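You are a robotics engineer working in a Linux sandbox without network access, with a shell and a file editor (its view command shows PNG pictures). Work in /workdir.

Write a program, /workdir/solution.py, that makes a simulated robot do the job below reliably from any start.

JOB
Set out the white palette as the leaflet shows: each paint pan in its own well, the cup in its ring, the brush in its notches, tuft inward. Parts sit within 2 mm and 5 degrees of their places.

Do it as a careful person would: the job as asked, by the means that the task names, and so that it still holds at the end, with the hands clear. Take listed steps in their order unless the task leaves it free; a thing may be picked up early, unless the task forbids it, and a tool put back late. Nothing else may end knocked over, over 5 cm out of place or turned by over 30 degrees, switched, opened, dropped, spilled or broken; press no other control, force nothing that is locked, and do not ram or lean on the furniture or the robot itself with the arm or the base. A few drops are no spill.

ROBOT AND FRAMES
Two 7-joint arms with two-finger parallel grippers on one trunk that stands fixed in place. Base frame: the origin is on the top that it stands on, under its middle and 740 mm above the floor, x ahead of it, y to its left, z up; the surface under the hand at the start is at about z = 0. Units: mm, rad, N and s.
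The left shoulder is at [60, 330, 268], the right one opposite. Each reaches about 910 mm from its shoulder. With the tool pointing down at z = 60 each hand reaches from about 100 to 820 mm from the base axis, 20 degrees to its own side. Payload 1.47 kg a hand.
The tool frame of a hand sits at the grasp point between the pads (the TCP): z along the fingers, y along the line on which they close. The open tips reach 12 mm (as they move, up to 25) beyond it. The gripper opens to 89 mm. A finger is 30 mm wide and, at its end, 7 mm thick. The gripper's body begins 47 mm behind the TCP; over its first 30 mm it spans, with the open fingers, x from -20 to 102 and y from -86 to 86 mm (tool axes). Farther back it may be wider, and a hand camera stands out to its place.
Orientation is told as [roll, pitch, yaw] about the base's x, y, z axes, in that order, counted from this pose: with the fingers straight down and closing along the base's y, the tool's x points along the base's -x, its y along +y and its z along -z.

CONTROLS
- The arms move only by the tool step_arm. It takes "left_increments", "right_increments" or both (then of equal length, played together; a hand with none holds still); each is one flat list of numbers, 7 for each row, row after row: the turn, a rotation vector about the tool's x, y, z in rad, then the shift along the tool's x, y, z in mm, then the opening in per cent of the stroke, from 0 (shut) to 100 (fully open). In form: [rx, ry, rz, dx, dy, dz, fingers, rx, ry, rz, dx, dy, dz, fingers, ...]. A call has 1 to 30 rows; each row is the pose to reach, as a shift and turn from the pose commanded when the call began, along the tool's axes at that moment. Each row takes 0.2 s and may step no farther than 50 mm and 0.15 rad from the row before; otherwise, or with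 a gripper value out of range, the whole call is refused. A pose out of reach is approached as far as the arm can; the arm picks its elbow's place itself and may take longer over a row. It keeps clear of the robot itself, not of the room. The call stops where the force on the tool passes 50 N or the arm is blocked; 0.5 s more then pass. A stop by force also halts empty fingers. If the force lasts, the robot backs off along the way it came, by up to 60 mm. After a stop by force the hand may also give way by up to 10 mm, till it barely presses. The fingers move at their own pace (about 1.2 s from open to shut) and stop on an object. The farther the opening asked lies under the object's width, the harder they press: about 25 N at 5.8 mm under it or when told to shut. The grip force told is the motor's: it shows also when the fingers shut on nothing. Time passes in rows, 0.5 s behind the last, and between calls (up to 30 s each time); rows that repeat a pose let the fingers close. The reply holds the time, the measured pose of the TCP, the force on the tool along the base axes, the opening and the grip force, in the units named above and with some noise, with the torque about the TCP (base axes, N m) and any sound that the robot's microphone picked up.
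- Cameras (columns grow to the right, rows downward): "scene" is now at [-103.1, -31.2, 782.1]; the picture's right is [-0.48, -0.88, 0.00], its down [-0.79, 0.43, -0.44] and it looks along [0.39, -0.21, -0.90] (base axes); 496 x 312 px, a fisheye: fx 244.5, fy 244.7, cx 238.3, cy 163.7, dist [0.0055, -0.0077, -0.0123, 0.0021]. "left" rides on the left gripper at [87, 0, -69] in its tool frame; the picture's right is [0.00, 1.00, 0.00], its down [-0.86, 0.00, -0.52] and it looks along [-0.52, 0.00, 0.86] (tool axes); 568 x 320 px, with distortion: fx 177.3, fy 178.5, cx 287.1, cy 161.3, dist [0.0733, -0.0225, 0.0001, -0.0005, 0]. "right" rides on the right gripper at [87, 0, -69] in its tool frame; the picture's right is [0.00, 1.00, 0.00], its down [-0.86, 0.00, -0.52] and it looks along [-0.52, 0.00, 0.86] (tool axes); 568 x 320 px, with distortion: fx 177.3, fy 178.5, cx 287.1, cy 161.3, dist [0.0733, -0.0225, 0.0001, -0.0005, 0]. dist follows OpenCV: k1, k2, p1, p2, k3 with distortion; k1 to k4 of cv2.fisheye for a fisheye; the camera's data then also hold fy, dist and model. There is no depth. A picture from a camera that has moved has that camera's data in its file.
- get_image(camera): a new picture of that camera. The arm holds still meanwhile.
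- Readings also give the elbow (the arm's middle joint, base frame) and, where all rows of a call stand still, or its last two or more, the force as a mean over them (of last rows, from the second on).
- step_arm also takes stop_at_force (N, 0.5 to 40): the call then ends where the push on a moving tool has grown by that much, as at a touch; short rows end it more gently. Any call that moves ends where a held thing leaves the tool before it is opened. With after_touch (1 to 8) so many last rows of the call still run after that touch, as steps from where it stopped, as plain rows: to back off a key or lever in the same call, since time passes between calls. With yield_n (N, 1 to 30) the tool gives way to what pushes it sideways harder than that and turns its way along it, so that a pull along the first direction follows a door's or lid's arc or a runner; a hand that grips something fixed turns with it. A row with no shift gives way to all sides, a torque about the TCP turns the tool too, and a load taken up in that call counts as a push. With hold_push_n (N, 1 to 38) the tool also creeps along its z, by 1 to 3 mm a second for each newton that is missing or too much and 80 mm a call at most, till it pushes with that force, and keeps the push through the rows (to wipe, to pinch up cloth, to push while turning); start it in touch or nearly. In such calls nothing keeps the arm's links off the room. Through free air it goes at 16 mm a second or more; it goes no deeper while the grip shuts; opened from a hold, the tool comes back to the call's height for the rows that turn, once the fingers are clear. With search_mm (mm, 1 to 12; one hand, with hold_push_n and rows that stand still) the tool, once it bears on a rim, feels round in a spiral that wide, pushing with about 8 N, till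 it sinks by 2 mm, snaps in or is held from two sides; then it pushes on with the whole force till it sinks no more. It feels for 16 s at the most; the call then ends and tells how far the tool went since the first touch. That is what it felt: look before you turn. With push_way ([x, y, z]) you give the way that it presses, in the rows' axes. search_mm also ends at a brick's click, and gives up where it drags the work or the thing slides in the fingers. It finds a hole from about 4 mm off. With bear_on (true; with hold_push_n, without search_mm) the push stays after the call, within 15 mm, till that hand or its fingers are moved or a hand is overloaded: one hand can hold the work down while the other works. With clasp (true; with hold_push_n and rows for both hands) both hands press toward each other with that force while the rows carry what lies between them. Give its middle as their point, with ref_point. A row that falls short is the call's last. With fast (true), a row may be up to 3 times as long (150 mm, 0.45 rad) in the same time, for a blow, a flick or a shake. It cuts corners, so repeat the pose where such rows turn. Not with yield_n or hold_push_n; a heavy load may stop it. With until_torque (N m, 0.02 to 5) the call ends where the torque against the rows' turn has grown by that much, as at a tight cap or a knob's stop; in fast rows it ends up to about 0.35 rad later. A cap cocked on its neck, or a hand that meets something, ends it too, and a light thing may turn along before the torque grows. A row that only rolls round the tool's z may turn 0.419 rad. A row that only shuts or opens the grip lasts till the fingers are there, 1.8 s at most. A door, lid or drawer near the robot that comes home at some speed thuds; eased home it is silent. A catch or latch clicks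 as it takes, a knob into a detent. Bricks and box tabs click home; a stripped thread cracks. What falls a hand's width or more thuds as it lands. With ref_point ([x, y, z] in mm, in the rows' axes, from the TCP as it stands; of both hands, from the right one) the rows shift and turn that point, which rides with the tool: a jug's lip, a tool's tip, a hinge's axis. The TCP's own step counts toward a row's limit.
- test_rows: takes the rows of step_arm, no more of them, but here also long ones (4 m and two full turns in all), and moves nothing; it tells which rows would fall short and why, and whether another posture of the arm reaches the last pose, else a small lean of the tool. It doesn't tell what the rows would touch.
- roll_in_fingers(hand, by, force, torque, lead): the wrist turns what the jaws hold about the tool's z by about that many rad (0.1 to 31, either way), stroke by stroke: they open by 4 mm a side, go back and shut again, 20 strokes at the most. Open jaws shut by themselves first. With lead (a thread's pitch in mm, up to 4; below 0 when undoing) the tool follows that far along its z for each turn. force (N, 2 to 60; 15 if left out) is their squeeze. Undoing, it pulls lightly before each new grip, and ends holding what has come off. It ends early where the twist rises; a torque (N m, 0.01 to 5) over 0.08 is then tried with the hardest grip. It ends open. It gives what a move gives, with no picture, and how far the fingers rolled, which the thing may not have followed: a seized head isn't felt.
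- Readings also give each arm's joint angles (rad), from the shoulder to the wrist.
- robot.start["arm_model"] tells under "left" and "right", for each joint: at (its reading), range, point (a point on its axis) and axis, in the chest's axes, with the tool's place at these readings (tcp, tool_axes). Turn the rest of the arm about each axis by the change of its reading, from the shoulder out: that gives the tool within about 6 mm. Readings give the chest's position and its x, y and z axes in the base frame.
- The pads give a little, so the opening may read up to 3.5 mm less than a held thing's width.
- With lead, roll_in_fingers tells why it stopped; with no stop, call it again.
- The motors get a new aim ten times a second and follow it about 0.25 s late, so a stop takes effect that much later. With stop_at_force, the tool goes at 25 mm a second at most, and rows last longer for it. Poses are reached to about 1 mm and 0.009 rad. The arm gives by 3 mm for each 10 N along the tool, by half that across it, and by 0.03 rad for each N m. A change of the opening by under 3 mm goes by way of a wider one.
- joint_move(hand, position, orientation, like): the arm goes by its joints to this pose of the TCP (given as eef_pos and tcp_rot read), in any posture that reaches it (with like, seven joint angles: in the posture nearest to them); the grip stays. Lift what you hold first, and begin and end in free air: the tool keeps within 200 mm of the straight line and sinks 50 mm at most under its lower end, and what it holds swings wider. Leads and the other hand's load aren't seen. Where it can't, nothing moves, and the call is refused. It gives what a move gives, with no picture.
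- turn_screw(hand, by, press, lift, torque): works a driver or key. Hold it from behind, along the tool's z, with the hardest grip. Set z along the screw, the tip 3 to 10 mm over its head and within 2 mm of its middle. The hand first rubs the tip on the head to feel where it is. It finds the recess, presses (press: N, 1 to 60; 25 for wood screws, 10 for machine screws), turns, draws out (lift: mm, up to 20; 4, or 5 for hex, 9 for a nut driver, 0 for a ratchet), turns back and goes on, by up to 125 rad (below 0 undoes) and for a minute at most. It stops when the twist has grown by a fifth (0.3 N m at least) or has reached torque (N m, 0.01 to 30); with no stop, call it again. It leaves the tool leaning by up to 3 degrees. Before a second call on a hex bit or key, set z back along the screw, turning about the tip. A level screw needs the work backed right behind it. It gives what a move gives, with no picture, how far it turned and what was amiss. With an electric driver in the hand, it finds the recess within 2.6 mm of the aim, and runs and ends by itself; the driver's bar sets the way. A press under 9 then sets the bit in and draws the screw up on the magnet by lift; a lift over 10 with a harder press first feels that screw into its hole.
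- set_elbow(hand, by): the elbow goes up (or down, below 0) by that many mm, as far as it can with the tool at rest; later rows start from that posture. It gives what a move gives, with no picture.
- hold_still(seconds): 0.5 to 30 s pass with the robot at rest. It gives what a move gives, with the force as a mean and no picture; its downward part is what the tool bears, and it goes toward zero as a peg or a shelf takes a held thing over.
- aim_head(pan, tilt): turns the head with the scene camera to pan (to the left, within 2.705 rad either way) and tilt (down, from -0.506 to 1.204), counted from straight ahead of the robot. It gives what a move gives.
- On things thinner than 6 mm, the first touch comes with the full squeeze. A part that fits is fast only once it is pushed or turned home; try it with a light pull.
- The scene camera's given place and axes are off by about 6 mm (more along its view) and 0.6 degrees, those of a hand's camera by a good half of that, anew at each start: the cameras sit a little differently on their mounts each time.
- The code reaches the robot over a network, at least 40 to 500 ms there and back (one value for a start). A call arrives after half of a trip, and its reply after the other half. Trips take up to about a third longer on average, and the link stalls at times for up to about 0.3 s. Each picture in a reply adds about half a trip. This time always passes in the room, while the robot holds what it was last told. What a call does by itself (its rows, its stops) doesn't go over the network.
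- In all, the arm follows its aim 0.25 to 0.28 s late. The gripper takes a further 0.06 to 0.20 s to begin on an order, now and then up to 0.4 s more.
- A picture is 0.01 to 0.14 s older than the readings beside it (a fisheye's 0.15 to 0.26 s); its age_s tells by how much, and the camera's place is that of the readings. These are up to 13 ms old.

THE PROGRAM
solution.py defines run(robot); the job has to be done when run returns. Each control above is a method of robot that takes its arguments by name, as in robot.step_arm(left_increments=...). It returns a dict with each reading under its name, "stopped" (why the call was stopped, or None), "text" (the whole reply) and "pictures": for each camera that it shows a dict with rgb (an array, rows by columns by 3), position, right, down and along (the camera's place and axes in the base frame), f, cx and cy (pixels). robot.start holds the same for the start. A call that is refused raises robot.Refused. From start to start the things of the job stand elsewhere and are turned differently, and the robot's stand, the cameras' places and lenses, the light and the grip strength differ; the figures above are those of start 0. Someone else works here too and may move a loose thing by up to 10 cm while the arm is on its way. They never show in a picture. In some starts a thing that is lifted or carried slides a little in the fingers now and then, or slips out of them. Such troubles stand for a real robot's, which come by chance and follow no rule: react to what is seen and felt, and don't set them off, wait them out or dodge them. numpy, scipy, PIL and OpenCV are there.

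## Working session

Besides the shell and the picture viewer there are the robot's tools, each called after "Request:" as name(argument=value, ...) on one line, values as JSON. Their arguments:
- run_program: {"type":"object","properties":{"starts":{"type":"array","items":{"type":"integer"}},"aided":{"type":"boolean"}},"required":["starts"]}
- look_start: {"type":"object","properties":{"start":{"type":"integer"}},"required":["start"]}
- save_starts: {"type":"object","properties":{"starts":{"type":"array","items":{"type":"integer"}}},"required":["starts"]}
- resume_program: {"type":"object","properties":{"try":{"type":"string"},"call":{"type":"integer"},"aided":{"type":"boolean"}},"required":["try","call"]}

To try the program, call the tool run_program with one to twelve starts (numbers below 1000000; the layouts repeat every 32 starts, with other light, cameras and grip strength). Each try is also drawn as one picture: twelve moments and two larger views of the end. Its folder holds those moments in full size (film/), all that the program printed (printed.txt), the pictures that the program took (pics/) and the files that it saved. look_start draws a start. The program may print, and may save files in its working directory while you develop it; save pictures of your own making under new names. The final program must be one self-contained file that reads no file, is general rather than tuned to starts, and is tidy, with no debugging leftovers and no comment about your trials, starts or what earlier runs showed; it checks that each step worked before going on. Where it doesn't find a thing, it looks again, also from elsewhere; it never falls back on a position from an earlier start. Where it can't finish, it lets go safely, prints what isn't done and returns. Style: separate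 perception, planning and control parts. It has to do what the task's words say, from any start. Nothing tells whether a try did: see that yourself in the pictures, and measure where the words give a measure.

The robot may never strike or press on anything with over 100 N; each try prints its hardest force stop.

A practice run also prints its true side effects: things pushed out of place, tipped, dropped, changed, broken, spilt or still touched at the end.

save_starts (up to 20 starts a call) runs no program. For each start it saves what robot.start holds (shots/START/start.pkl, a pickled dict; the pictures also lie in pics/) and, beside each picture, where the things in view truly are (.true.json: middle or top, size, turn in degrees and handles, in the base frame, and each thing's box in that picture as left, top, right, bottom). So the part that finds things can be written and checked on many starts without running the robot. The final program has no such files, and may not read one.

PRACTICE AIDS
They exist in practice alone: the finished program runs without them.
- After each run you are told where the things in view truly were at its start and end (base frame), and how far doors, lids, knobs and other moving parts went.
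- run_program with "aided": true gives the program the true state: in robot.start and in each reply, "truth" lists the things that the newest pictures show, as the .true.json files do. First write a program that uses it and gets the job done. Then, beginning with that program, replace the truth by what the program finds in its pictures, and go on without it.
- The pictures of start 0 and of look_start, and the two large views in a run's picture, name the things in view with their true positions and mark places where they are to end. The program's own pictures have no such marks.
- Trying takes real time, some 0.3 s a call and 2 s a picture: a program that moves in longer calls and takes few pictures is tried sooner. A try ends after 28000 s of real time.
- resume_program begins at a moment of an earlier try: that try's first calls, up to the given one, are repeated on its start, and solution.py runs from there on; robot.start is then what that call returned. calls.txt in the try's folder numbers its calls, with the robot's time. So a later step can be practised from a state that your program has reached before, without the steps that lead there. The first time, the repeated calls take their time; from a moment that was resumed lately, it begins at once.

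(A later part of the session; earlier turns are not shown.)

```bash
cd /workdir; cat src/p2*.py src/p3*.py
```

```text
# ---- The palette ---------------------------------------------------------------------

def palette_edges():
    """Points on the plate's outline and on the rims of its wells, the way to their dark side, and their names."""
    rectangles = {"outline": (0, 0, PLATE_LENGTH, PLATE_WIDTH), "mixing well": MIXING_WELL,
                  **{name: (*PLACES[name][:2, 3], *WELL_SIZE) for name in PAINTS}}
    points, normals, names = [], [], []
    for name, (x, y, *size) in rectangles.items():
        for axis, sign in itertools.product((0, 1), (-1, 1)):
            across, along = np.eye(3)[axis] * sign, np.eye(3)[1 - axis]
            for share in np.linspace(-0.5, 0.5, round(size[1 - axis] / 5) + 1)[1:-1]:
                points.append([x, y, PLATE_TOP] + across * size[axis] / 2 + along * share * size[1 - axis])
                normals.append(across if name == "outline" else -across)
                names.append(name)
    return np.array(points), np.array(normals), np.array(names)


EDGE_POINTS, EDGE_NORMALS, EDGE_NAMES = palette_edges()
ON_OUTLINE = EDGE_NAMES == "outline"


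@dataclass
class PaletteFit:
    pose: np.ndarray
    lens: np.ndarray
    outline: float      # share of the outline in view that lies on an edge, in the worst view
    wells: float        # the same for the wells
    doubt: float        # how far the edges leave the pose open, in mm

    @property
    def holds(self):
        return self.outline > 0.7 and self.wells > 0.5


def find_edges(view, frame, lens, reach, covered):
    """Searches across the palette's edges for the step from bright to dark.

    Gives the edge points in view, and for each the step's pixel, its direction and whether there is one.
    """
    points, normals = carry(frame, EDGE_POINTS), EDGE_NORMALS @ frame[:3, :3].T
    pixels = view.project(points, lens)
    along = unit(view.project(points + 0.1 * np.cross([0, 0, 1], normals), lens) - pixels)
    across = along @ [[0, 1], [-1, 0]]
    across *= np.sign(((view.project(points + 0.1 * normals, lens) - pixels) * across).sum(1, keepdims=True))
    steps = np.arange(-reach - 2, reach + 2.01, 0.25)
    lines = pixels[:, None] + steps[:, None] * across[:, None]
    blocked = ndimage.map_coordinates((view.hidden | covered).astype(np.uint8), lines.T[::-1], order=0, cval=1)
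    towards = unit(view.origin - points)
    side_shows = ON_OUTLINE & ((towards * normals).sum(1) > 0)
    chosen = np.flatnonzero(~blocked.any(axis=0) & ~side_shows & (towards[:, 2] > 0.35))
    strips = lines[chosen, :, None] + np.array([[-1], [0], [1]]) * along[chosen, None, None]
    profiles = ndimage.map_coordinates(view.spline, strips.T[::-1], mode="nearest", prefilter=False).mean(axis=0).T
    fall = -4 * ndimage.gaussian_filter1d(profiles, 1.5, axis=1, order=1)
    peak = fall[:, 8:-8].argmax(axis=1) + 8
    before, top, after = (fall[np.arange(len(chosen)), peak + i] for i in (-1, 0, 1))
    offsets = steps[peak] + 0.125 * (before - after) / (before - 2 * top + after - 1e-9)
    found = (top > np.where(ON_OUTLINE[chosen], 8, 2.5)) & (top >= before) & (top >= after)
    return chosen, pixels[chosen] + offsets[:, None] * across[chosen], across[chosen], found


def fit_palette(views, guess, covering, reaches=(3, 2, 1.5), free_lens=False):
    """Moves the palette's pose, and the views' common lens if it is free, until its edges match.

    covering(view, pose) gives the bodies that hide edges in a view.
    """
    spread = np.r_[10, 10, 0.1, LENS_SPREAD if free_lens else []]
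    x = np.r_[0, 0, 0, views[0].lens if free_lens else []]

    def state(x):
        return guess @ pose(x[0], x[1], 0, np.degrees(x[2])), x[3:] if free_lens else None

    def misses(x):
        frame, lens = state(x)
        return [((view.project(carry(frame, EDGE_POINTS[chosen]), lens) - pixels) * across).sum(1)
                for view, (chosen, pixels, across, _) in zip(views, edges)]

    for reach in reaches:
        frame, lens = state(x)
        edges = [find_edges(view, frame, lens, reach, view.cover(covering(view, frame), 1)) for view in views]
        found = np.concatenate([edge[3] for edge in edges])
        if found.sum() < 15:
            return PaletteFit(guess, views[0].lens, 0, 0, np.inf)
        slopes = optimize.approx_fprime(x, lambda x: np.concatenate(misses(x)), spread * 1e-3) * spread
        miss, step = np.concatenate(misses(x)), np.zeros(len(x))
        for _ in range(12):
            weights = found / (0.3 ** 2 + ((miss + slopes @ step) * 1.5 / reach) ** 2)
            normal = slopes.T @ (weights[:, None] * slopes) + np.eye(len(x))
            step = -np.linalg.solve(normal, slopes.T @ (weights * miss) + x / spread)
        x = x + step * spread
    shares = []
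    for miss, (chosen, _, _, found) in zip(misses(x), edges):
        hit = found & (abs(miss) < 0.9)
        shares.append([(hit[group].sum() + 2) / (group.sum() + 2)
                       for group in (ON_OUTLINE[chosen], ~ON_OUTLINE[chosen])])
    frame, lens = state(x)
    return PaletteFit(frame, lens, *np.min(shares, axis=0), 10 * np.sqrt(np.diag(inv(normal))[:2].max()))


def suggest_palettes(view, grid):
    """Poses of white rectangles of the plate's size with table around them, the likeliest first."""
    points = grid.at(PLATE_TOP)
    colours = view.sample(view.balanced * ~view.hidden[..., None], points)
    white = (colours.min(-1) > 125) & (np.ptp(colours, axis=-1) < 0.16 * colours.max(-1))
    contrast = white.astype(np.float32) - view.sample(view.table, points)
    half = round(180 / grid.cell)
    offsets = (np.indices((2 * half + 1,) * 2).transpose(1, 2, 0) - half) * grid.cell
    yaws, scores = np.arange(0, 180, 3), []
    for yaw in yaws:
        depth = (np.array([PLATE_LENGTH, PLATE_WIDTH]) / 2 - abs(offsets @ pose(yaw=yaw)[:2, :2])).min(-1)
        kernel = np.tanh(depth / 3) * np.where(depth > 0, 0.3 + np.exp(-abs(depth) / 12), depth > -22)
        scores.append(cv2.filter2D(contrast, -1, (kernel / abs(kernel).sum()).astype(np.float32),
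                                   borderType=cv2.BORDER_CONSTANT))
    best = np.max(scores, axis=0)
    peaks = (best == ndimage.maximum_filter(best, 25)) & (best > 0.35)
    found = zip(best[peaks], grid.xy[peaks], yaws[np.argmax(scores, axis=0)[peaks]])
    return [pose(*xy, 0, yaw) for _, xy, yaw in sorted(found, key=lambda peak: -peak[0])]


# ---- The room and what lies in it ----------------------------------------------------

FAR = 80.0
DIRECTIONS = np.array([pose(yaw=yaw, pitch=-rise)[:3, 0] for rise in (-25, 0, 20, 45, 70)
                       for yaw in np.arange(0, 360, 22.5)] + [[0, 0, 1], [0, 0, -1]])


class Solid:
    """A convex obstacle, held as the planes that enclose it."""

    def __init__(self, corners, frame=np.eye(4)):
        corners = carry(frame, corners)
        self.normals = DIRECTIONS @ frame[:3, :3].T
        self.offsets = (corners @ self.normals.T).max(axis=0)
        self.low, self.high = corners.min(axis=0), corners.max(axis=0)


def gaps(solids, balls):
    """How far each sphere (x, y, z, radius) is from the nearest solid, up to FAR."""
    centres, radii = balls.reshape(-1, 4)[:, :3], balls.reshape(-1, 4)[:, 3]
    lows, highs = centres.T - radii - FAR, centres.T + radii + FAR
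    result = np.full(len(radii), FAR)
    for solid in solids:
        near = np.flatnonzero((lows < solid.high[:, None]).all(axis=0) & (highs > solid.low[:, None]).all(axis=0))
        outside = (centres[near] @ solid.normals.T - solid.offsets).max(axis=1)
        result[near] = np.minimum(result[near], outside - radii[near])
    return result.reshape(balls.shape[:-1])


TABLE = Solid(box(4000, 4000, -50, 0))
LOW_CLUTTER = Solid(box(4000, 4000, -50, 20))
HEAD_POST = [Solid(drum(48, 0, 25)), Solid(box(76, 56, 0, 290)), Solid(drum(90, 720, 880), pose(-120)),
             Solid(np.vstack([box(76, 56, 230, 290), box(60, 56, 720, 720, x=-120)]))]
LEAFLET_HEIGHT, LEAFLET_LEAN, LEAFLETS_BEYOND = 272.0, 96.0, 300.0


class Room:
    """The walls and the standing leaflets, judged by where the bare table has been seen."""

    def __init__(self):
        self.grid = Grid((-200, -1000), (950, 1400), 5)
        self.bare = np.zeros(self.grid.shape, bool)
        self.flat = np.zeros(self.grid.shape, bool)
        self.tall = self.back = self.left = self.solids = None

    def add(self, view):
        points = self.grid.at(0)
        table = cv2.morphologyEx(view.table.astype(np.uint8), cv2.MORPH_CLOSE, np.ones((2, 2)))
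        table = cv2.erode(table, cv2.getStructuringElement(cv2.MORPH_ELLIPSE, (7, 7)))
        self.bare |= (view.sample(table, points) > 0.99) & (unit(view.origin - points)[..., 2] > 0.45)
        self.rebuild()

    def rebuild(self):
        x, y = self.grid.xy[:, 0, 0], self.grid.xy[0, :, 1]
        table = ndimage.binary_opening(self.bare, np.ones((4, 4)))
        self.back, self.left = x[table.any(axis=1)].max() - 5, y[table.any(axis=0)].max() - 5
        unknown = ndimage.binary_opening(~(self.bare | self.flat), np.ones((15, 15)))
        self.tall = unknown & (x > LEAFLETS_BEYOND)[:, None]
        self.solids = [Solid(box(200, 4000, -50, 2000, x=self.back + 100)),
                       Solid(box(4000, 200, -50, 2000, y=self.left + 100))]
        fronts = x[self.tall.argmax(axis=0)].reshape(-1, 6).min(axis=1) - 5
        feet = ndimage.minimum_filter1d(np.where(y[::6] < self.left - 30, fronts, self.back), 3)
        for side, front, foot in zip(y[::6], fronts, feet):
            if side < self.left - 30 and front < self.back - 60:
                ridge = max(front, foot + LEAFLET_LEAN)
                step = LEAFLET_HEIGHT * np.clip((front - foot) / LEAFLET_LEAN, 0, 1)
                section = [(front, 0), (front, step), (ridge, LEAFLET_HEIGHT), (self.back, LEAFLET_HEIGHT), (self.back, 0)]
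                self.solids.append(Solid([(a, side + b, z) for a, z in section for b in (-4, 29)]))

    def is_open(self, frame):
        """Whether a place lies on the table and clear of the leaflets."""
        inside = frame[0, 3] < self.back and frame[1, 3] < self.left
        return inside and not self.grid.read(self.tall, carry(frame, drum(20, 0))).all()


BRUSH_REST = 15.0


@dataclass(eq=False)
class Thing:
    """A loose part."""
    kind: Kind
    pose: np.ndarray
    seen_from: float = np.inf                       # range of the view that gave the pose
    tones: list = field(default_factory=list)       # of a pan's paint, one for each sighting

    @property
    def body(self):
        return self.kind.body(self.pose)


class Scene:
    """All that is known of the room, the palette and the parts."""

    def __init__(self):
        self.room = Room()
        self.palette = None
        self.things = []
        self.seated = set()

    def place(self, name):
        return self.palette @ PLACES[name]

    def is_over_palette(self, frame, margin=0.0):
        if self.palette is None:
            return False
        offset = (inv(self.palette) @ frame)[:2, 3]
        return all(abs(offset) < np.array([PLATE_LENGTH, PLATE_WIDTH]) / 2 + margin)

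    def solids(self, without=None):
        """The low obstacles: the palette and the parts."""
        solids = [Solid(thing.kind.outline, thing.pose) for thing in self.things if thing is not without]
        if self.palette is not None:
            solids += [Solid(body, self.palette) for body in PALETTE_BODY]
            solids += [Solid(np.vstack(KINDS[name].layers), self.place(name)) for name in self.seated]
        return solids

    def covering(self, view, frame):
        """The bodies that may hide the edges of the palette, were it at this pose."""
        return ([carry(frame, body) for body in PALETTE_BODY[1:]] + [thing.body for thing in self.things]
                + [KINDS[name].body(frame @ PLACES[name]) for name in self.seated] + view.load)

    def move_palette(self, frame):
        self.palette = frame
        self.room.flat |= self.room.grid.footprint(carry(frame, PALETTE_BODY[0]), 10)
        self.room.rebuild()

    def find_palette(self, view, free_lens=False):
        """Looks for the palette all over a view."""
        guesses = [guess for guess in suggest_palettes(view, view.surroundings(450, 4))
                   if guess[0, 3] < self.room.back - 180 and guess[1, 3] < self.room.left - 60]
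        fits = [fit_palette([view], guess @ pose(yaw=yaw), self.covering, (8, 6, 4, 3, 2, 1.5), free_lens)
                for guess in guesses[:4] for yaw in (0, 180)]
        fits = [fit for fit in fits if fit.holds and fit.doubt < (9 if free_lens else 1)]
        if fits:
            self.move_palette(max(fits, key=lambda fit: fit.wells).pose)
        return bool(fits)

    def follow_palette(self, view):
        """Takes the palette's pose from a calibrated view; tells whether the view gave it."""
        if view.shows(carry(self.palette, EDGE_POINTS)).mean() < 0.2:
            return False
        fit = fit_palette([view], self.palette, self.covering)
        if not fit.holds:
            return self.find_palette(view)
        if fit.doubt < 0.3:
            self.move_palette(fit.pose)
        return fit.doubt < 0.3

    def find_parts(self, view, on_palette=False):
        """Drops the things that a view shows to be gone, and notes those that it shows."""
        self.things = [thing for thing in self.things if not self.is_gone(thing, view)]
        grid = view.surroundings(340, 2)
        for kind in (CUP, BRUSH, PAN):
            height = PLATE_TOP + kind.lying if on_palette else BRUSH_REST if kind is BRUSH else 0
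            fits = []
            for guess in SUGGEST[kind](view, grid, height):
                if self.is_over_palette(guess) == on_palette and self.is_worth_fitting(kind, guess, view):
                    fit = fit_part(kind, [view], guess, masked=view.load)
                    fits += [fit] if is_convincing(kind, fit) else []
            fits.sort(key=lambda fit: -fit.score)
            for fit in fits if kind is PAN else fits[:1]:
                self.note(kind, fit, view)

    @staticmethod
    def is_gone(thing, view):
        points = carry(thing.pose, box(16, 6, thing.kind.top / 2, thing.kind.top))
        return view.range_to(thing.pose) < 520 and view.table_share(points) > 0.9

    def is_worth_fitting(self, kind, guess, view):
        top = carry(guess, [0, 0, kind.top])
        if view.range_to(guess) > 520 or unit(view.origin - top)[2] < 0.45 or not self.room.is_open(guess):
            return False
        if not view.shows(kind.body(guess)).mean() > 0.7:
            return False
        if not self.is_over_palette(guess) and view.table_share(carry(guess, drum(40, 0))) < 0.2:
            return False
        others = [carry(thing.pose, thing.kind.outline) for thing in self.things if thing.kind not in (kind, PAN)]
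        others += [KINDS[name].body(self.place(name)) for name in self.seated]
        return not view.sample(view.cover(others + view.load), top[None, None])[0, 0]

    def note(self, kind, fit, view):
        """Merges a sighting with the thing that is known there."""
        known = [thing for thing in self.things if thing.kind is kind and apart(thing.pose, fit.pose) < 18]
        thing = known[0] if known else Thing(kind, fit.pose)
        self.things = [other for other in self.things if other not in known] + [thing]
        if view.range_to(fit.pose) < max(1.2 * thing.seen_from, 260):
            thing.pose, thing.seen_from = turned_like(kind, fit.pose, thing.pose), view.range_to(fit.pose)
        thing.tones.append(tone(fit.colours[-1]))
        self.room.flat |= self.room.grid.footprint(thing.body, 10)

    def measure(self, thing, view):
        """Takes a thing's pose from a close view; if the view doesn't show it, the thing is forgotten."""
        others = [other.body for other in self.things if other is not thing]
        others += [KINDS[name].body(self.place(name)) for name in self.seated]
        fit = fit_part(thing.kind, [view], thing.pose, masked=others)
        if not is_convincing(thing.kind, fit):
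            self.things.remove(thing)
            return False
        thing.pose = fit.pose
        return True

    def named(self):
        """The loose things by name; each paint goes to one pan at most."""
        names = [name for name in PAINTS if name not in self.seated]
        pans = [thing for thing in self.things if thing.kind is PAN]
        result = {}
        if names and pans:
            tones = [np.median(pan.tones, axis=0) for pan in pans]
            distances = cdist(tone(np.array([PAINTS[name] for name in names])), tones)
            costs = np.minimum(distances, 0.5) + [0.04 / len(pan.tones) for pan in pans]
            result = {names[i]: pans[j] for i, j in zip(*optimize.linear_sum_assignment(costs))
                      if distances[i, j] < min(0.5, distances[:, j].min() + 0.12)}
        for name in ("cup", "brush"):
            fitting = [thing for thing in self.things if thing.kind is KINDS[name]]
            if fitting and name not in self.seated:
                result[name] = max(fitting, key=lambda thing: len(thing.tones))
        return result
```

```bash
cd /workdir; cat src/p4*.py
```

```text
# ======================================================================================
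# Planning
# ======================================================================================

SWIVELS = (0.0, 0.45, 0.9, -0.45, -0.9)
LEANS = (0, 12, -12, 25, -25, 35, 45, 55)
HOVER = 55.0            # height of the hand over a grip while it travels and looks
APPROACH_PLAY = 14.0    # how much wider than a part the fingers are when they come
RELEASE_PLAY = 6.0      # and when they leave


def finger_balls(opening):
    """Spheres that cover the fingers, in the tool's frame."""
    inner, tip = opening / 2, tip_depth(opening)
    balls = [(x, inner + 3.5, tip - back, 3.8) for x in (-12, -4, 4, 12) for back in (3.5, 12)]
    balls += [(x, inner + 6, tip - back, 7) for x in (-9, 0, 9) for back in (24, 38)]
    return np.vstack([balls, np.array(balls) * [1, -1, 1, 1]])


def gripper_balls(opening):
    """Spheres that cover the knuckles, the gripper's body and the camera."""
    return np.array([(0, side * y, z, radius) for side in (-1, 1)
                     for y, z, radius in [(opening / 2 + 14, -36, 17), (opening / 4 + 32, -62, 24), (20, -105, 40)]]
                    + [(87, 0, -72, 22), (55, 0, -100, 18)])


def carry_balls(frames, balls):
    """Spheres moved by each of several frames."""
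    centres = balls[:, :3] @ frames[:, :3, :3].transpose(0, 2, 1) + frames[:, None, :3, 3]
    return np.dstack([centres, np.broadcast_to(balls[:, 3], centres.shape[:2])])


def ball_gaps(balls, others):
    """The least distance between two sets of spheres, for each posture."""
    distances = norm(balls[..., :, None, :3] - others[..., None, :, :3], axis=-1)
    return (distances - balls[..., :, None, 3] - others[..., None, :, 3]).min(axis=(-1, -2))


class Arm:
    """Kinematics and shape of one arm; its methods take many postures at once."""

    def __init__(self, hand, start):
        model = start["arm_model"][hand]
        chest, tool = np.eye(4), np.eye(4)
        chest[:3, :3], chest[:3, 3] = np.transpose(start["chest axes"]), start["chest position"]
        tool[:3, :3], tool[:3, 3] = np.transpose(model["tool_axes"]), model["tcp"]
        self.side = 1 if hand == "left" else -1
        self.at, self.range = np.array(model["at"]), np.array(model["range"])
        self.points, self.axes = carry(chest, model["point"]), unit(np.array(model["axis"])) @ chest[:3, :3].T
        self.tool = chest @ tool
        self.base = self.points[0] * [1, 1, 0]
        self.flange = Solid(drum(64, 0, 22) + self.base)
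        self.link_of, self.shape = self.model_balls()

    def model_balls(self):
        """Spheres that cover the links in the model's posture, and the link of each."""
        _, shoulder, upper_end, elbow, wrist, _, flange = self.points
        across_shoulder, across_elbow, across_wrist = self.axes[[1, 3, 5]] * self.side
        upper, down = unit(upper_end - shoulder), self.tool[:3, 2]
        fore = self.axes[4] * np.sign(self.axes[4] @ (wrist - elbow))
        links = [[(self.base + [0, 0, z], 55) for z in (40, 85, 130, 175, 220)],
                 [(shoulder + 5 * across_shoulder, 62)],
                 [(shoulder - 62 * across_shoulder, 58), (shoulder + 70 * upper - 45 * across_shoulder, 55),
                  (shoulder + 140 * upper, 55), (shoulder + 210 * upper, 50)],
                 [(elbow, 55)],
                 [(elbow + 55 * across_elbow, 50), (wrist - 282 * fore + 35 * across_elbow, 48), (wrist - 222 * fore, 48)],
                 [(wrist - 162 * fore, 46), (wrist - 102 * fore, 44), (wrist - 45 * fore - 20 * across_wrist, 38),
                  (wrist - 35 * across_wrist, 42)],
                 [(wrist + 30 * across_wrist, 42), *[(flange - back * down, 45) for back in (95, 45, 0)]]]
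        return (np.array([index for index, link in enumerate(links) for _ in link]),
                np.array([(*centre, radius) for link in links for centre, radius in link]))

    def motions(self, joints):
        """How each link has moved from the model's posture: postures x 8 x 4 x 4."""
        turns = Rotation.from_rotvec(((joints - self.at)[..., None] * self.axes).reshape(-1, 3)).as_matrix()
        motions = np.tile(np.eye(4), (len(joints), 8, 1, 1))
        motions[:, 1:, :3, :3] = turns.reshape(-1, 7, 3, 3)
        motions[:, 1:, :3, 3] = self.points - np.einsum("njab,jb->nja", motions[:, 1:, :3, :3], self.points)
        for link in range(2, 8):
            motions[:, link] = motions[:, link - 1] @ motions[:, link]
        return motions

    def tools(self, joints):
        return self.motions(joints)[:, 7] @ self.tool

    def balls(self, joints, opening):
        """Spheres on the links, then on the gripper without its fingers."""
        motions = self.motions(joints)
        links = np.einsum("nmab,mb->nma", motions[:, self.link_of, :3], np.c_[self.shape[:, :3], np.ones(len(self.shape))])
        links = np.dstack([links, np.broadcast_to(self.shape[:, 3], links.shape[:2])])
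        return np.hstack([links, carry_balls(motions[:, 7] @ self.tool, gripper_balls(opening))])

    def own_gaps(self, balls):
        """How far wrist and gripper keep from the arm's column and upper part."""
        return ball_gaps(balls[:, np.searchsorted(self.link_of, 6):], balls[:, :np.searchsorted(self.link_of, 3)])

    def refine(self, tools, joints, rounds=14):
        """Postures near the given ones that reach the tool poses with the third joint kept; NaN for none."""
        joints = np.array(joints, float)
        for _ in range(rounds):
            motions = self.motions(joints)
            reached = motions[:, 7] @ self.tool
            axes = np.einsum("njab,jb->nja", motions[:, :7, :3, :3], self.axes)
            points = np.einsum("njab,jb->nja", motions[:, :7, :3, :3], self.points) + motions[:, :7, :3, 3]
            slopes = np.dstack([np.cross(axes, reached[:, None, :3, 3] - points), 200 * axes])
            slopes[:, 2] = 0
            turn = Rotation.from_matrix(tools[:, :3, :3] @ reached[:, :3, :3].transpose(0, 2, 1)).as_rotvec()
            error = np.hstack([tools[:, :3, 3] - reached[:, :3, 3], 200 * turn])
            step = (slopes @ np.linalg.solve(slopes.transpose(0, 2, 1) @ slopes + 30 * np.eye(6), error[..., None]))[..., 0]
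            joints += step / np.maximum(1, abs(step).max(axis=1, keepdims=True) / 0.5)
        joints[:, 6] = (joints[:, 6] + np.pi) % (2 * np.pi) - np.pi
        return joints, (norm(error, axis=1) < 1) & (self.slack(joints) > 0.07) & (joints[:, 3] > 0.65)

    def slack(self, joints):
        return np.minimum(joints - self.range[:, 0], self.range[:, 1] - joints).min(axis=1)

    def postures(self, tools):
        """For each tool pose a posture at each swivel of the elbow, and whether it reaches the pose."""
        wrists = tools[:, :3, 3] - 247 * tools[:, :3, 2] - self.base
        azimuths = np.arctan2(wrists[:, 1], wrists[:, 0])
        yaws = np.arctan2(tools[:, 0, 1], -tools[:, 1, 1])
        seeds = np.tile([0, 0.1, 0, 2.2, 0, 0.85, 0.0], (len(tools), 1))
        seeds[:, 0], seeds[:, 6] = -self.side * azimuths, -self.side * (azimuths - yaws)
        found = {0.0: self.refine(tools, seeds)}
        for swivel in SWIVELS[1:]:
            step = np.sign(swivel) * SWIVELS[1]
            found[swivel] = self.refine(tools, found[swivel - step][0] + [-step, 0, step, 0, 0, 0, 0], 9)
        return tuple(np.stack(values, axis=1) for values in zip(*found.values()))

    def over_table(self, radius, azimuth, height):
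        """An upright tool pose about the arm's base with the wrist in the middle of its range."""
        return pose(*self.base, azimuth) @ pose(radius, 0, height, 180) @ TOOL_DOWN


@dataclass
class Stance:
    """A pose of a tool with the posture that holds it."""
    hand: str
    tool: np.ndarray
    joints: np.ndarray
    cost: float = 0.0


@dataclass
class Grip:
    """A way to hold a part, and the stances above where it is taken and where it is put."""
    width: float
    hold: np.ndarray        # the tool's pose in the part's frame
    take: Stance
    put: Stance
    goal: np.ndarray

    @property
    def cost(self):
        return self.take.cost + self.put.cost


def holding(kind, yaw, width, lean, tips):
    """The tool's pose in a part's frame, with the lowest corner of the fingers at the height tips."""
    tool = pose(yaw=yaw, pitch=lean) @ TOOL_DOWN
    downhill = np.sign(lean)
    corner = carry(tool, [-15 * downhill, 0, tip_depth(width)])
    ahead = carry(pose(yaw=yaw), [downhill * np.interp(abs(lean), [0, 12, 25, 45, 55], [15, 8, 3.4, 0, -1]), 0, 0])
    tool[:3, 3] = np.array([kind.grip_x, 0, tips - 0.7 * abs(downhill)]) + ahead - corner
    return tool


def looking(target, distance, yaw, elevation):
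    """The tool's pose at which its camera looks at a point."""
    tool = pose(yaw=yaw, pitch=elevation - 90 + CAMERA_SLANT) @ TOOL_DOWN
    sight = np.array([-np.sin(np.radians(CAMERA_SLANT)), 0, np.cos(np.radians(CAMERA_SLANT))])
    tool[:3, 3] = target - carry(tool, CAMERA_MOUNT + distance * sight)
    return tool


def crowding(gap, least, scale):
    """The cost of a gap: endless below the least one, and fading beyond it."""
    return np.where(gap < least, np.inf, 4 * np.exp(-np.maximum(gap - least, 0) / scale))


class Planner:
    """Chooses hands, grips, postures and routes that keep clear of all that is known."""

    def __init__(self, start, scene):
        self.scene = scene
        self.arms = {hand: Arm(hand, start) for hand in HANDS}
        self.failed = []    # (hand, tool pose) that the robot could not take up

    @staticmethod
    def other(hand):
        return HANDS[1 - HANDS.index(hand)]

    def arm_gaps(self, hand, balls, low):
        """How far an arm's moving spheres keep from the room, the low obstacles and the arm itself."""
        arm = self.arms[hand]
        moving = balls[:, np.searchsorted(arm.link_of, 2):]
        fixed = gaps(self.scene.room.solids + HEAD_POST + [TABLE] + low, moving).min(axis=1)
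        return np.minimum(fixed, arm.own_gaps(balls))

    def rests(self, hand):
        """Stances in which a hand can wait, high over the table."""
        arm = self.arms[hand]
        tools = np.array([arm.over_table(radius, azimuth * arm.side, 370)
                          for azimuth in (0, 35, 70, 105, -30) for radius in (300, 200)])
        joints, valid = arm.postures(tools)
        pairs = np.argwhere(valid & (np.abs(SWIVELS) != SWIVELS[1]))
        clear = self.arm_gaps(hand, arm.balls(joints[tuple(pairs.T)], STROKE), [])
        return [Stance(hand, tools[i], joints[i, j], 0.05 * i + abs(SWIVELS[j]) + float(crowding(gap, 0, 20)))
                for (i, j), gap in zip(pairs, clear) if gap >= min(30, clear.max())]

    def stances(self, hand, tools, opening, lift=0.0, without=None, floor=0.0):
        """For each tool pose the best stance, lift above it; its cost is endless if there is none.

        The fingers may touch what is no higher than the floor, and the thing named as without.
        """
        arm, other = self.arms[hand], self.arms[self.other(hand)]
        low = self.scene.solids(without) + [arm.flange, other.flange]
        near_fingers = [solid for solid in low + self.scene.room.solids + HEAD_POST if solid.high[2] > floor + 1]
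        tool_costs = crowding(gaps(near_fingers, carry_balls(tools, finger_balls(opening))).min(axis=1), 0.5, 2.5)
        tool_costs[[any(failed == hand and is_near(tool, pose_, 8, 8) for failed, pose_ in self.failed)
                    for tool in raised(tools, lift)]] = np.inf
        joints, valid = arm.postures(tools)
        rows, columns = np.nonzero(valid & np.isfinite(tool_costs)[:, None])
        costs = np.full(valid.shape, np.inf)
        if len(rows):
            below = joints[rows, columns]
            above, reached = arm.refine(raised(tools[rows], lift), below, 6)
            waiting = other.balls(np.array([rest.joints for rest in self.rests(self.other(hand))]), STROKE)
            balls = [arm.balls(postures, opening) for postures in (below, above)]
            gap = np.minimum(*[self.arm_gaps(hand, spheres, low) for spheres in balls])
            gap = np.minimum(gap, np.max([ball_gaps(balls[0][:, -14:], spheres[:12]) for spheres in waiting], axis=0))
            costs[rows, columns] = (crowding(gap, 5, 12) + crowding(arm.slack(below), 0, 0.08)
                                    + crowding(abs(below[:, 5]), 0, 0.1) + crowding(below[:, 3], 0.6, 0.15)
                                    + np.where(reached & (abs(above - below).max(axis=1) < 0.8), 0, np.inf))
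            joints[rows, columns] = above
        costs += tool_costs[:, None] + 0.6 * np.abs(SWIVELS)
        return [Stance(hand, raised(tool, lift), joints[i, j], costs[i, j])
                for i, (tool, j) in enumerate(zip(tools, costs.argmin(axis=1)))]

    def viewpoints(self, hand, target, distances, elevations, opening=STROKE):
        """The stances from which a hand's camera looks at a point, the easiest first."""
        tools = np.array([looking(target, distance, yaw, elevation) for distance in distances
                          for elevation in elevations for yaw in range(0, 360, 30)])
        stances = self.stances(hand, tools[tools[:, 2, 3] > 95], opening)
        return sorted((stance for stance in stances if stance.cost < 3), key=lambda stance: stance.cost)

    @staticmethod
    def effort(stance, joints):
        return 0.15 * norm(stance.joints - joints)

    @staticmethod
    def most_different(stances, visited):
        """The stance that is least like those visited, if one is unlike them all."""
        def novelty(stance):
            differences = [difference(stance.tool, other.tool) for other in visited]
            return min((distance / 3 + angle for distance, angle in differences), default=100)

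        fresh = [stance for stance in stances if novelty(stance) > 30]
        return max(fresh, key=lambda stance: novelty(stance) - 25 * stance.cost, default=None)

    def surface_under(self, frame):
        return PLATE_TOP if self.scene.is_over_palette(frame) else 0.0

    def takes(self, hand, thing, holds, width):
        floor = self.surface_under(thing.pose)
        play = APPROACH_PLAY if floor == 0 else RELEASE_PLAY
        stances = self.stances(hand, thing.pose @ holds, width + play, HOVER, thing, floor)
        if floor == 0 and thing.kind is not BRUSH:
            room = self.scene.room
            landings = carry_balls(thing.pose @ holds, finger_balls(width + play + 8))
            for stance, bare in zip(stances, room.grid.read(room.bare, landings)):
                stance.cost += 1 - bare.mean()
        return stances

    def puts(self, hand, kind, goal, holds, width, without=None):
        """For each hold the best stance over a goal, with the goal turned as that stance needs it."""
        goals = [goal @ pose(yaw=yaw) for yaw in kind.alike]
        tools = np.array([turned @ hold for hold in holds for turned in goals])
        stances = self.stances(hand, tools, width + RELEASE_PLAY, HOVER, without, self.surface_under(goal))
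        return [min(zip(stances[i:i + len(goals)], goals), key=lambda pair: pair[0].cost)
                for i in range(0, len(stances), len(goals))]

    def grip(self, thing, goal, hands):
        """The best way to bring a thing to a goal in one go, or None."""
        kind, options = thing.kind, []
        tips = max(kind.tips, self.surface_under(thing.pose) + 1.5 - thing.pose[2, 3],
                   self.surface_under(goal) + 1.5 - goal[2, 3])
        for hand, (yaw, width) in itertools.product(hands, kind.grips):
            holds = np.array([holding(kind, yaw, width, lean, tips) for lean in LEANS])
            takes = self.takes(hand, thing, (np.array([pose(yaw=turn) for turn in kind.alike])[:, None] @ holds).reshape(-1, 4, 4), width)
            if min(take.cost for take in takes) == np.inf:
                continue
            for i, (put, turned) in enumerate(self.puts(hand, kind, goal, holds, width, thing)):
                turn, take = min(zip(kind.alike, takes[i::len(LEANS)]), key=lambda pair: pair[1].cost)
                take.cost += max(LEANS[i] / 12, -LEANS[i] / 8)
                options.append(Grip(width, pose(yaw=turn) @ holds[i], take, put, turned @ pose(yaw=-turn)))
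        return min((option for option in options if option.cost < np.inf), key=lambda option: option.cost, default=None)

    def free_spots(self, kind, near):
        """Poses on the bare table with room around them, those near a point first."""
        room, grid = self.scene.room, Grid((140, -500), (460, 900), 40)
        points = grid.at(0).reshape(-1, 3)
        space = np.minimum(room.grid.read(ndimage.distance_transform_edt(room.bare) * room.grid.cell, points),
                           gaps(self.scene.solids(), np.c_[points, np.zeros(len(points))]))
        for arm in self.arms.values():
            space[norm(points - arm.base, axis=1) < 240] = 0
        points, space = points[space > 35], space[space > 35]
        order = np.argsort(norm(points[:, :2] - near[:2, 3], axis=1) - 5 * space)
        spots = [pose(*points[i, :2], kind.lying, yaw) for i in order[:12]
                 for yaw in {PAN: (0, 45), CUP: (0,), BRUSH: range(0, 360, 45)}[kind]]
        solids = self.scene.solids() + room.solids
        return [spot for spot in spots if room.grid.read(room.bare, kind.body(spot)).all()
                and gaps(solids, carry_balls(spot[None], kind.balls)).min() > 10]

    def relay(self, thing, goal, hands):
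        """A grip that brings a thing to a spot from which one of the hands can bring it to the goal."""
        for spot in self.free_spots(thing.kind, goal)[:16]:
            second = self.grip(Thing(thing.kind, spot), goal, hands)
            first = second and self.grip(thing, spot, HANDS)
            if first:
                return first
        return None

    def clearance(self, hand, joints, opening, load, others):
        """For postures of a travelling arm, the gap to all things, the other arm's spheres included."""
        arm = self.arms[hand]
        low = self.scene.solids() + [arm.flange for arm in self.arms.values()]
        balls = arm.balls(joints, opening)
        ends = carry_balls(arm.tools(joints), np.vstack([finger_balls(opening)[::2], load]))
        return np.min([self.arm_gaps(hand, balls, low), ball_gaps(np.hstack([balls, ends]), others) - 10,
                       ball_gaps(ends, balls[:, :np.searchsorted(arm.link_of, 3)]),
                       gaps(self.scene.room.solids + HEAD_POST + low + [LOW_CLUTTER], ends).min(axis=1)], axis=0)

    def route(self, hand, start, goal, opening, load, others):
        """Postures to pass on the way from one to another; None if there is no free way."""
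        arm = self.arms[hand]
        wanted = min(18.0, self.clearance(hand, np.array([start, goal]), opening, load, others).min() - 2)

        def least_gaps(pairs):
            ways = [np.linspace(a, b, 3 + int(abs(b - a).max() / 0.15 + abs(b - a)[:4].max() / 0.07)) for a, b in pairs]
            gap = self.clearance(hand, np.vstack(ways), opening, load, others)
            return np.minimum.reduceat(gap, np.cumsum([0] + [len(way) for way in ways[:-1]]))

        if least_gaps([(start, goal)])[0] >= wanted:
            return [goal]
        nodes = np.vstack([start, goal, self.stopovers(arm, start), self.stopovers(arm, goal)])
        pairs = np.array(list(itertools.combinations(range(len(nodes)), 2)))
        gap = np.full((len(nodes),) * 2, np.inf)
        gap[tuple(pairs.T)] = gap[tuple(pairs.T[::-1])] = least_gaps(nodes[pairs])
        heights = arm.tools(nodes)[:, 2, 3]
        lengths = 0.3 + cdist(nodes, nodes) + np.maximum.outer(heights, heights) / 150 + np.maximum(wanted - gap, 0) ** 2
        previous, way = dijkstra(lengths, indices=0, return_predecessors=True)[1], [1]
        while way[0]:
            way.insert(0, previous[way[0]])
        return list(nodes[way[1:]]) if gap[way[:-1], way[1:]].min() > min(wanted - 3, 3) else None

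    @staticmethod
    def stopovers(arm, joints):
        """Postures higher up, and nearer to the middle of the arm's reach, with the tool turned the same."""
        tool = arm.tools(joints[None])[0]
        outward = (tool[:3, 3] - arm.base) * [1, 1, 0]
        tools = np.array([pose(*(unit(outward) * radius - outward)) @ raised(tool, rise)
                          for radius in (norm(outward), 310) for rise in (30, 110, max(370 - tool[2, 3], 0))])
        postures, valid = arm.refine(tools, np.tile(joints, (len(tools), 1)))
        postures = postures[valid & (abs(postures - joints)[:, 6] < 2)]
        folded = [[joints[0] + joints[2], -0.6, 0, 2.15, 0, 1.6, joints[6]]]
        return np.vstack([postures, folded])
```

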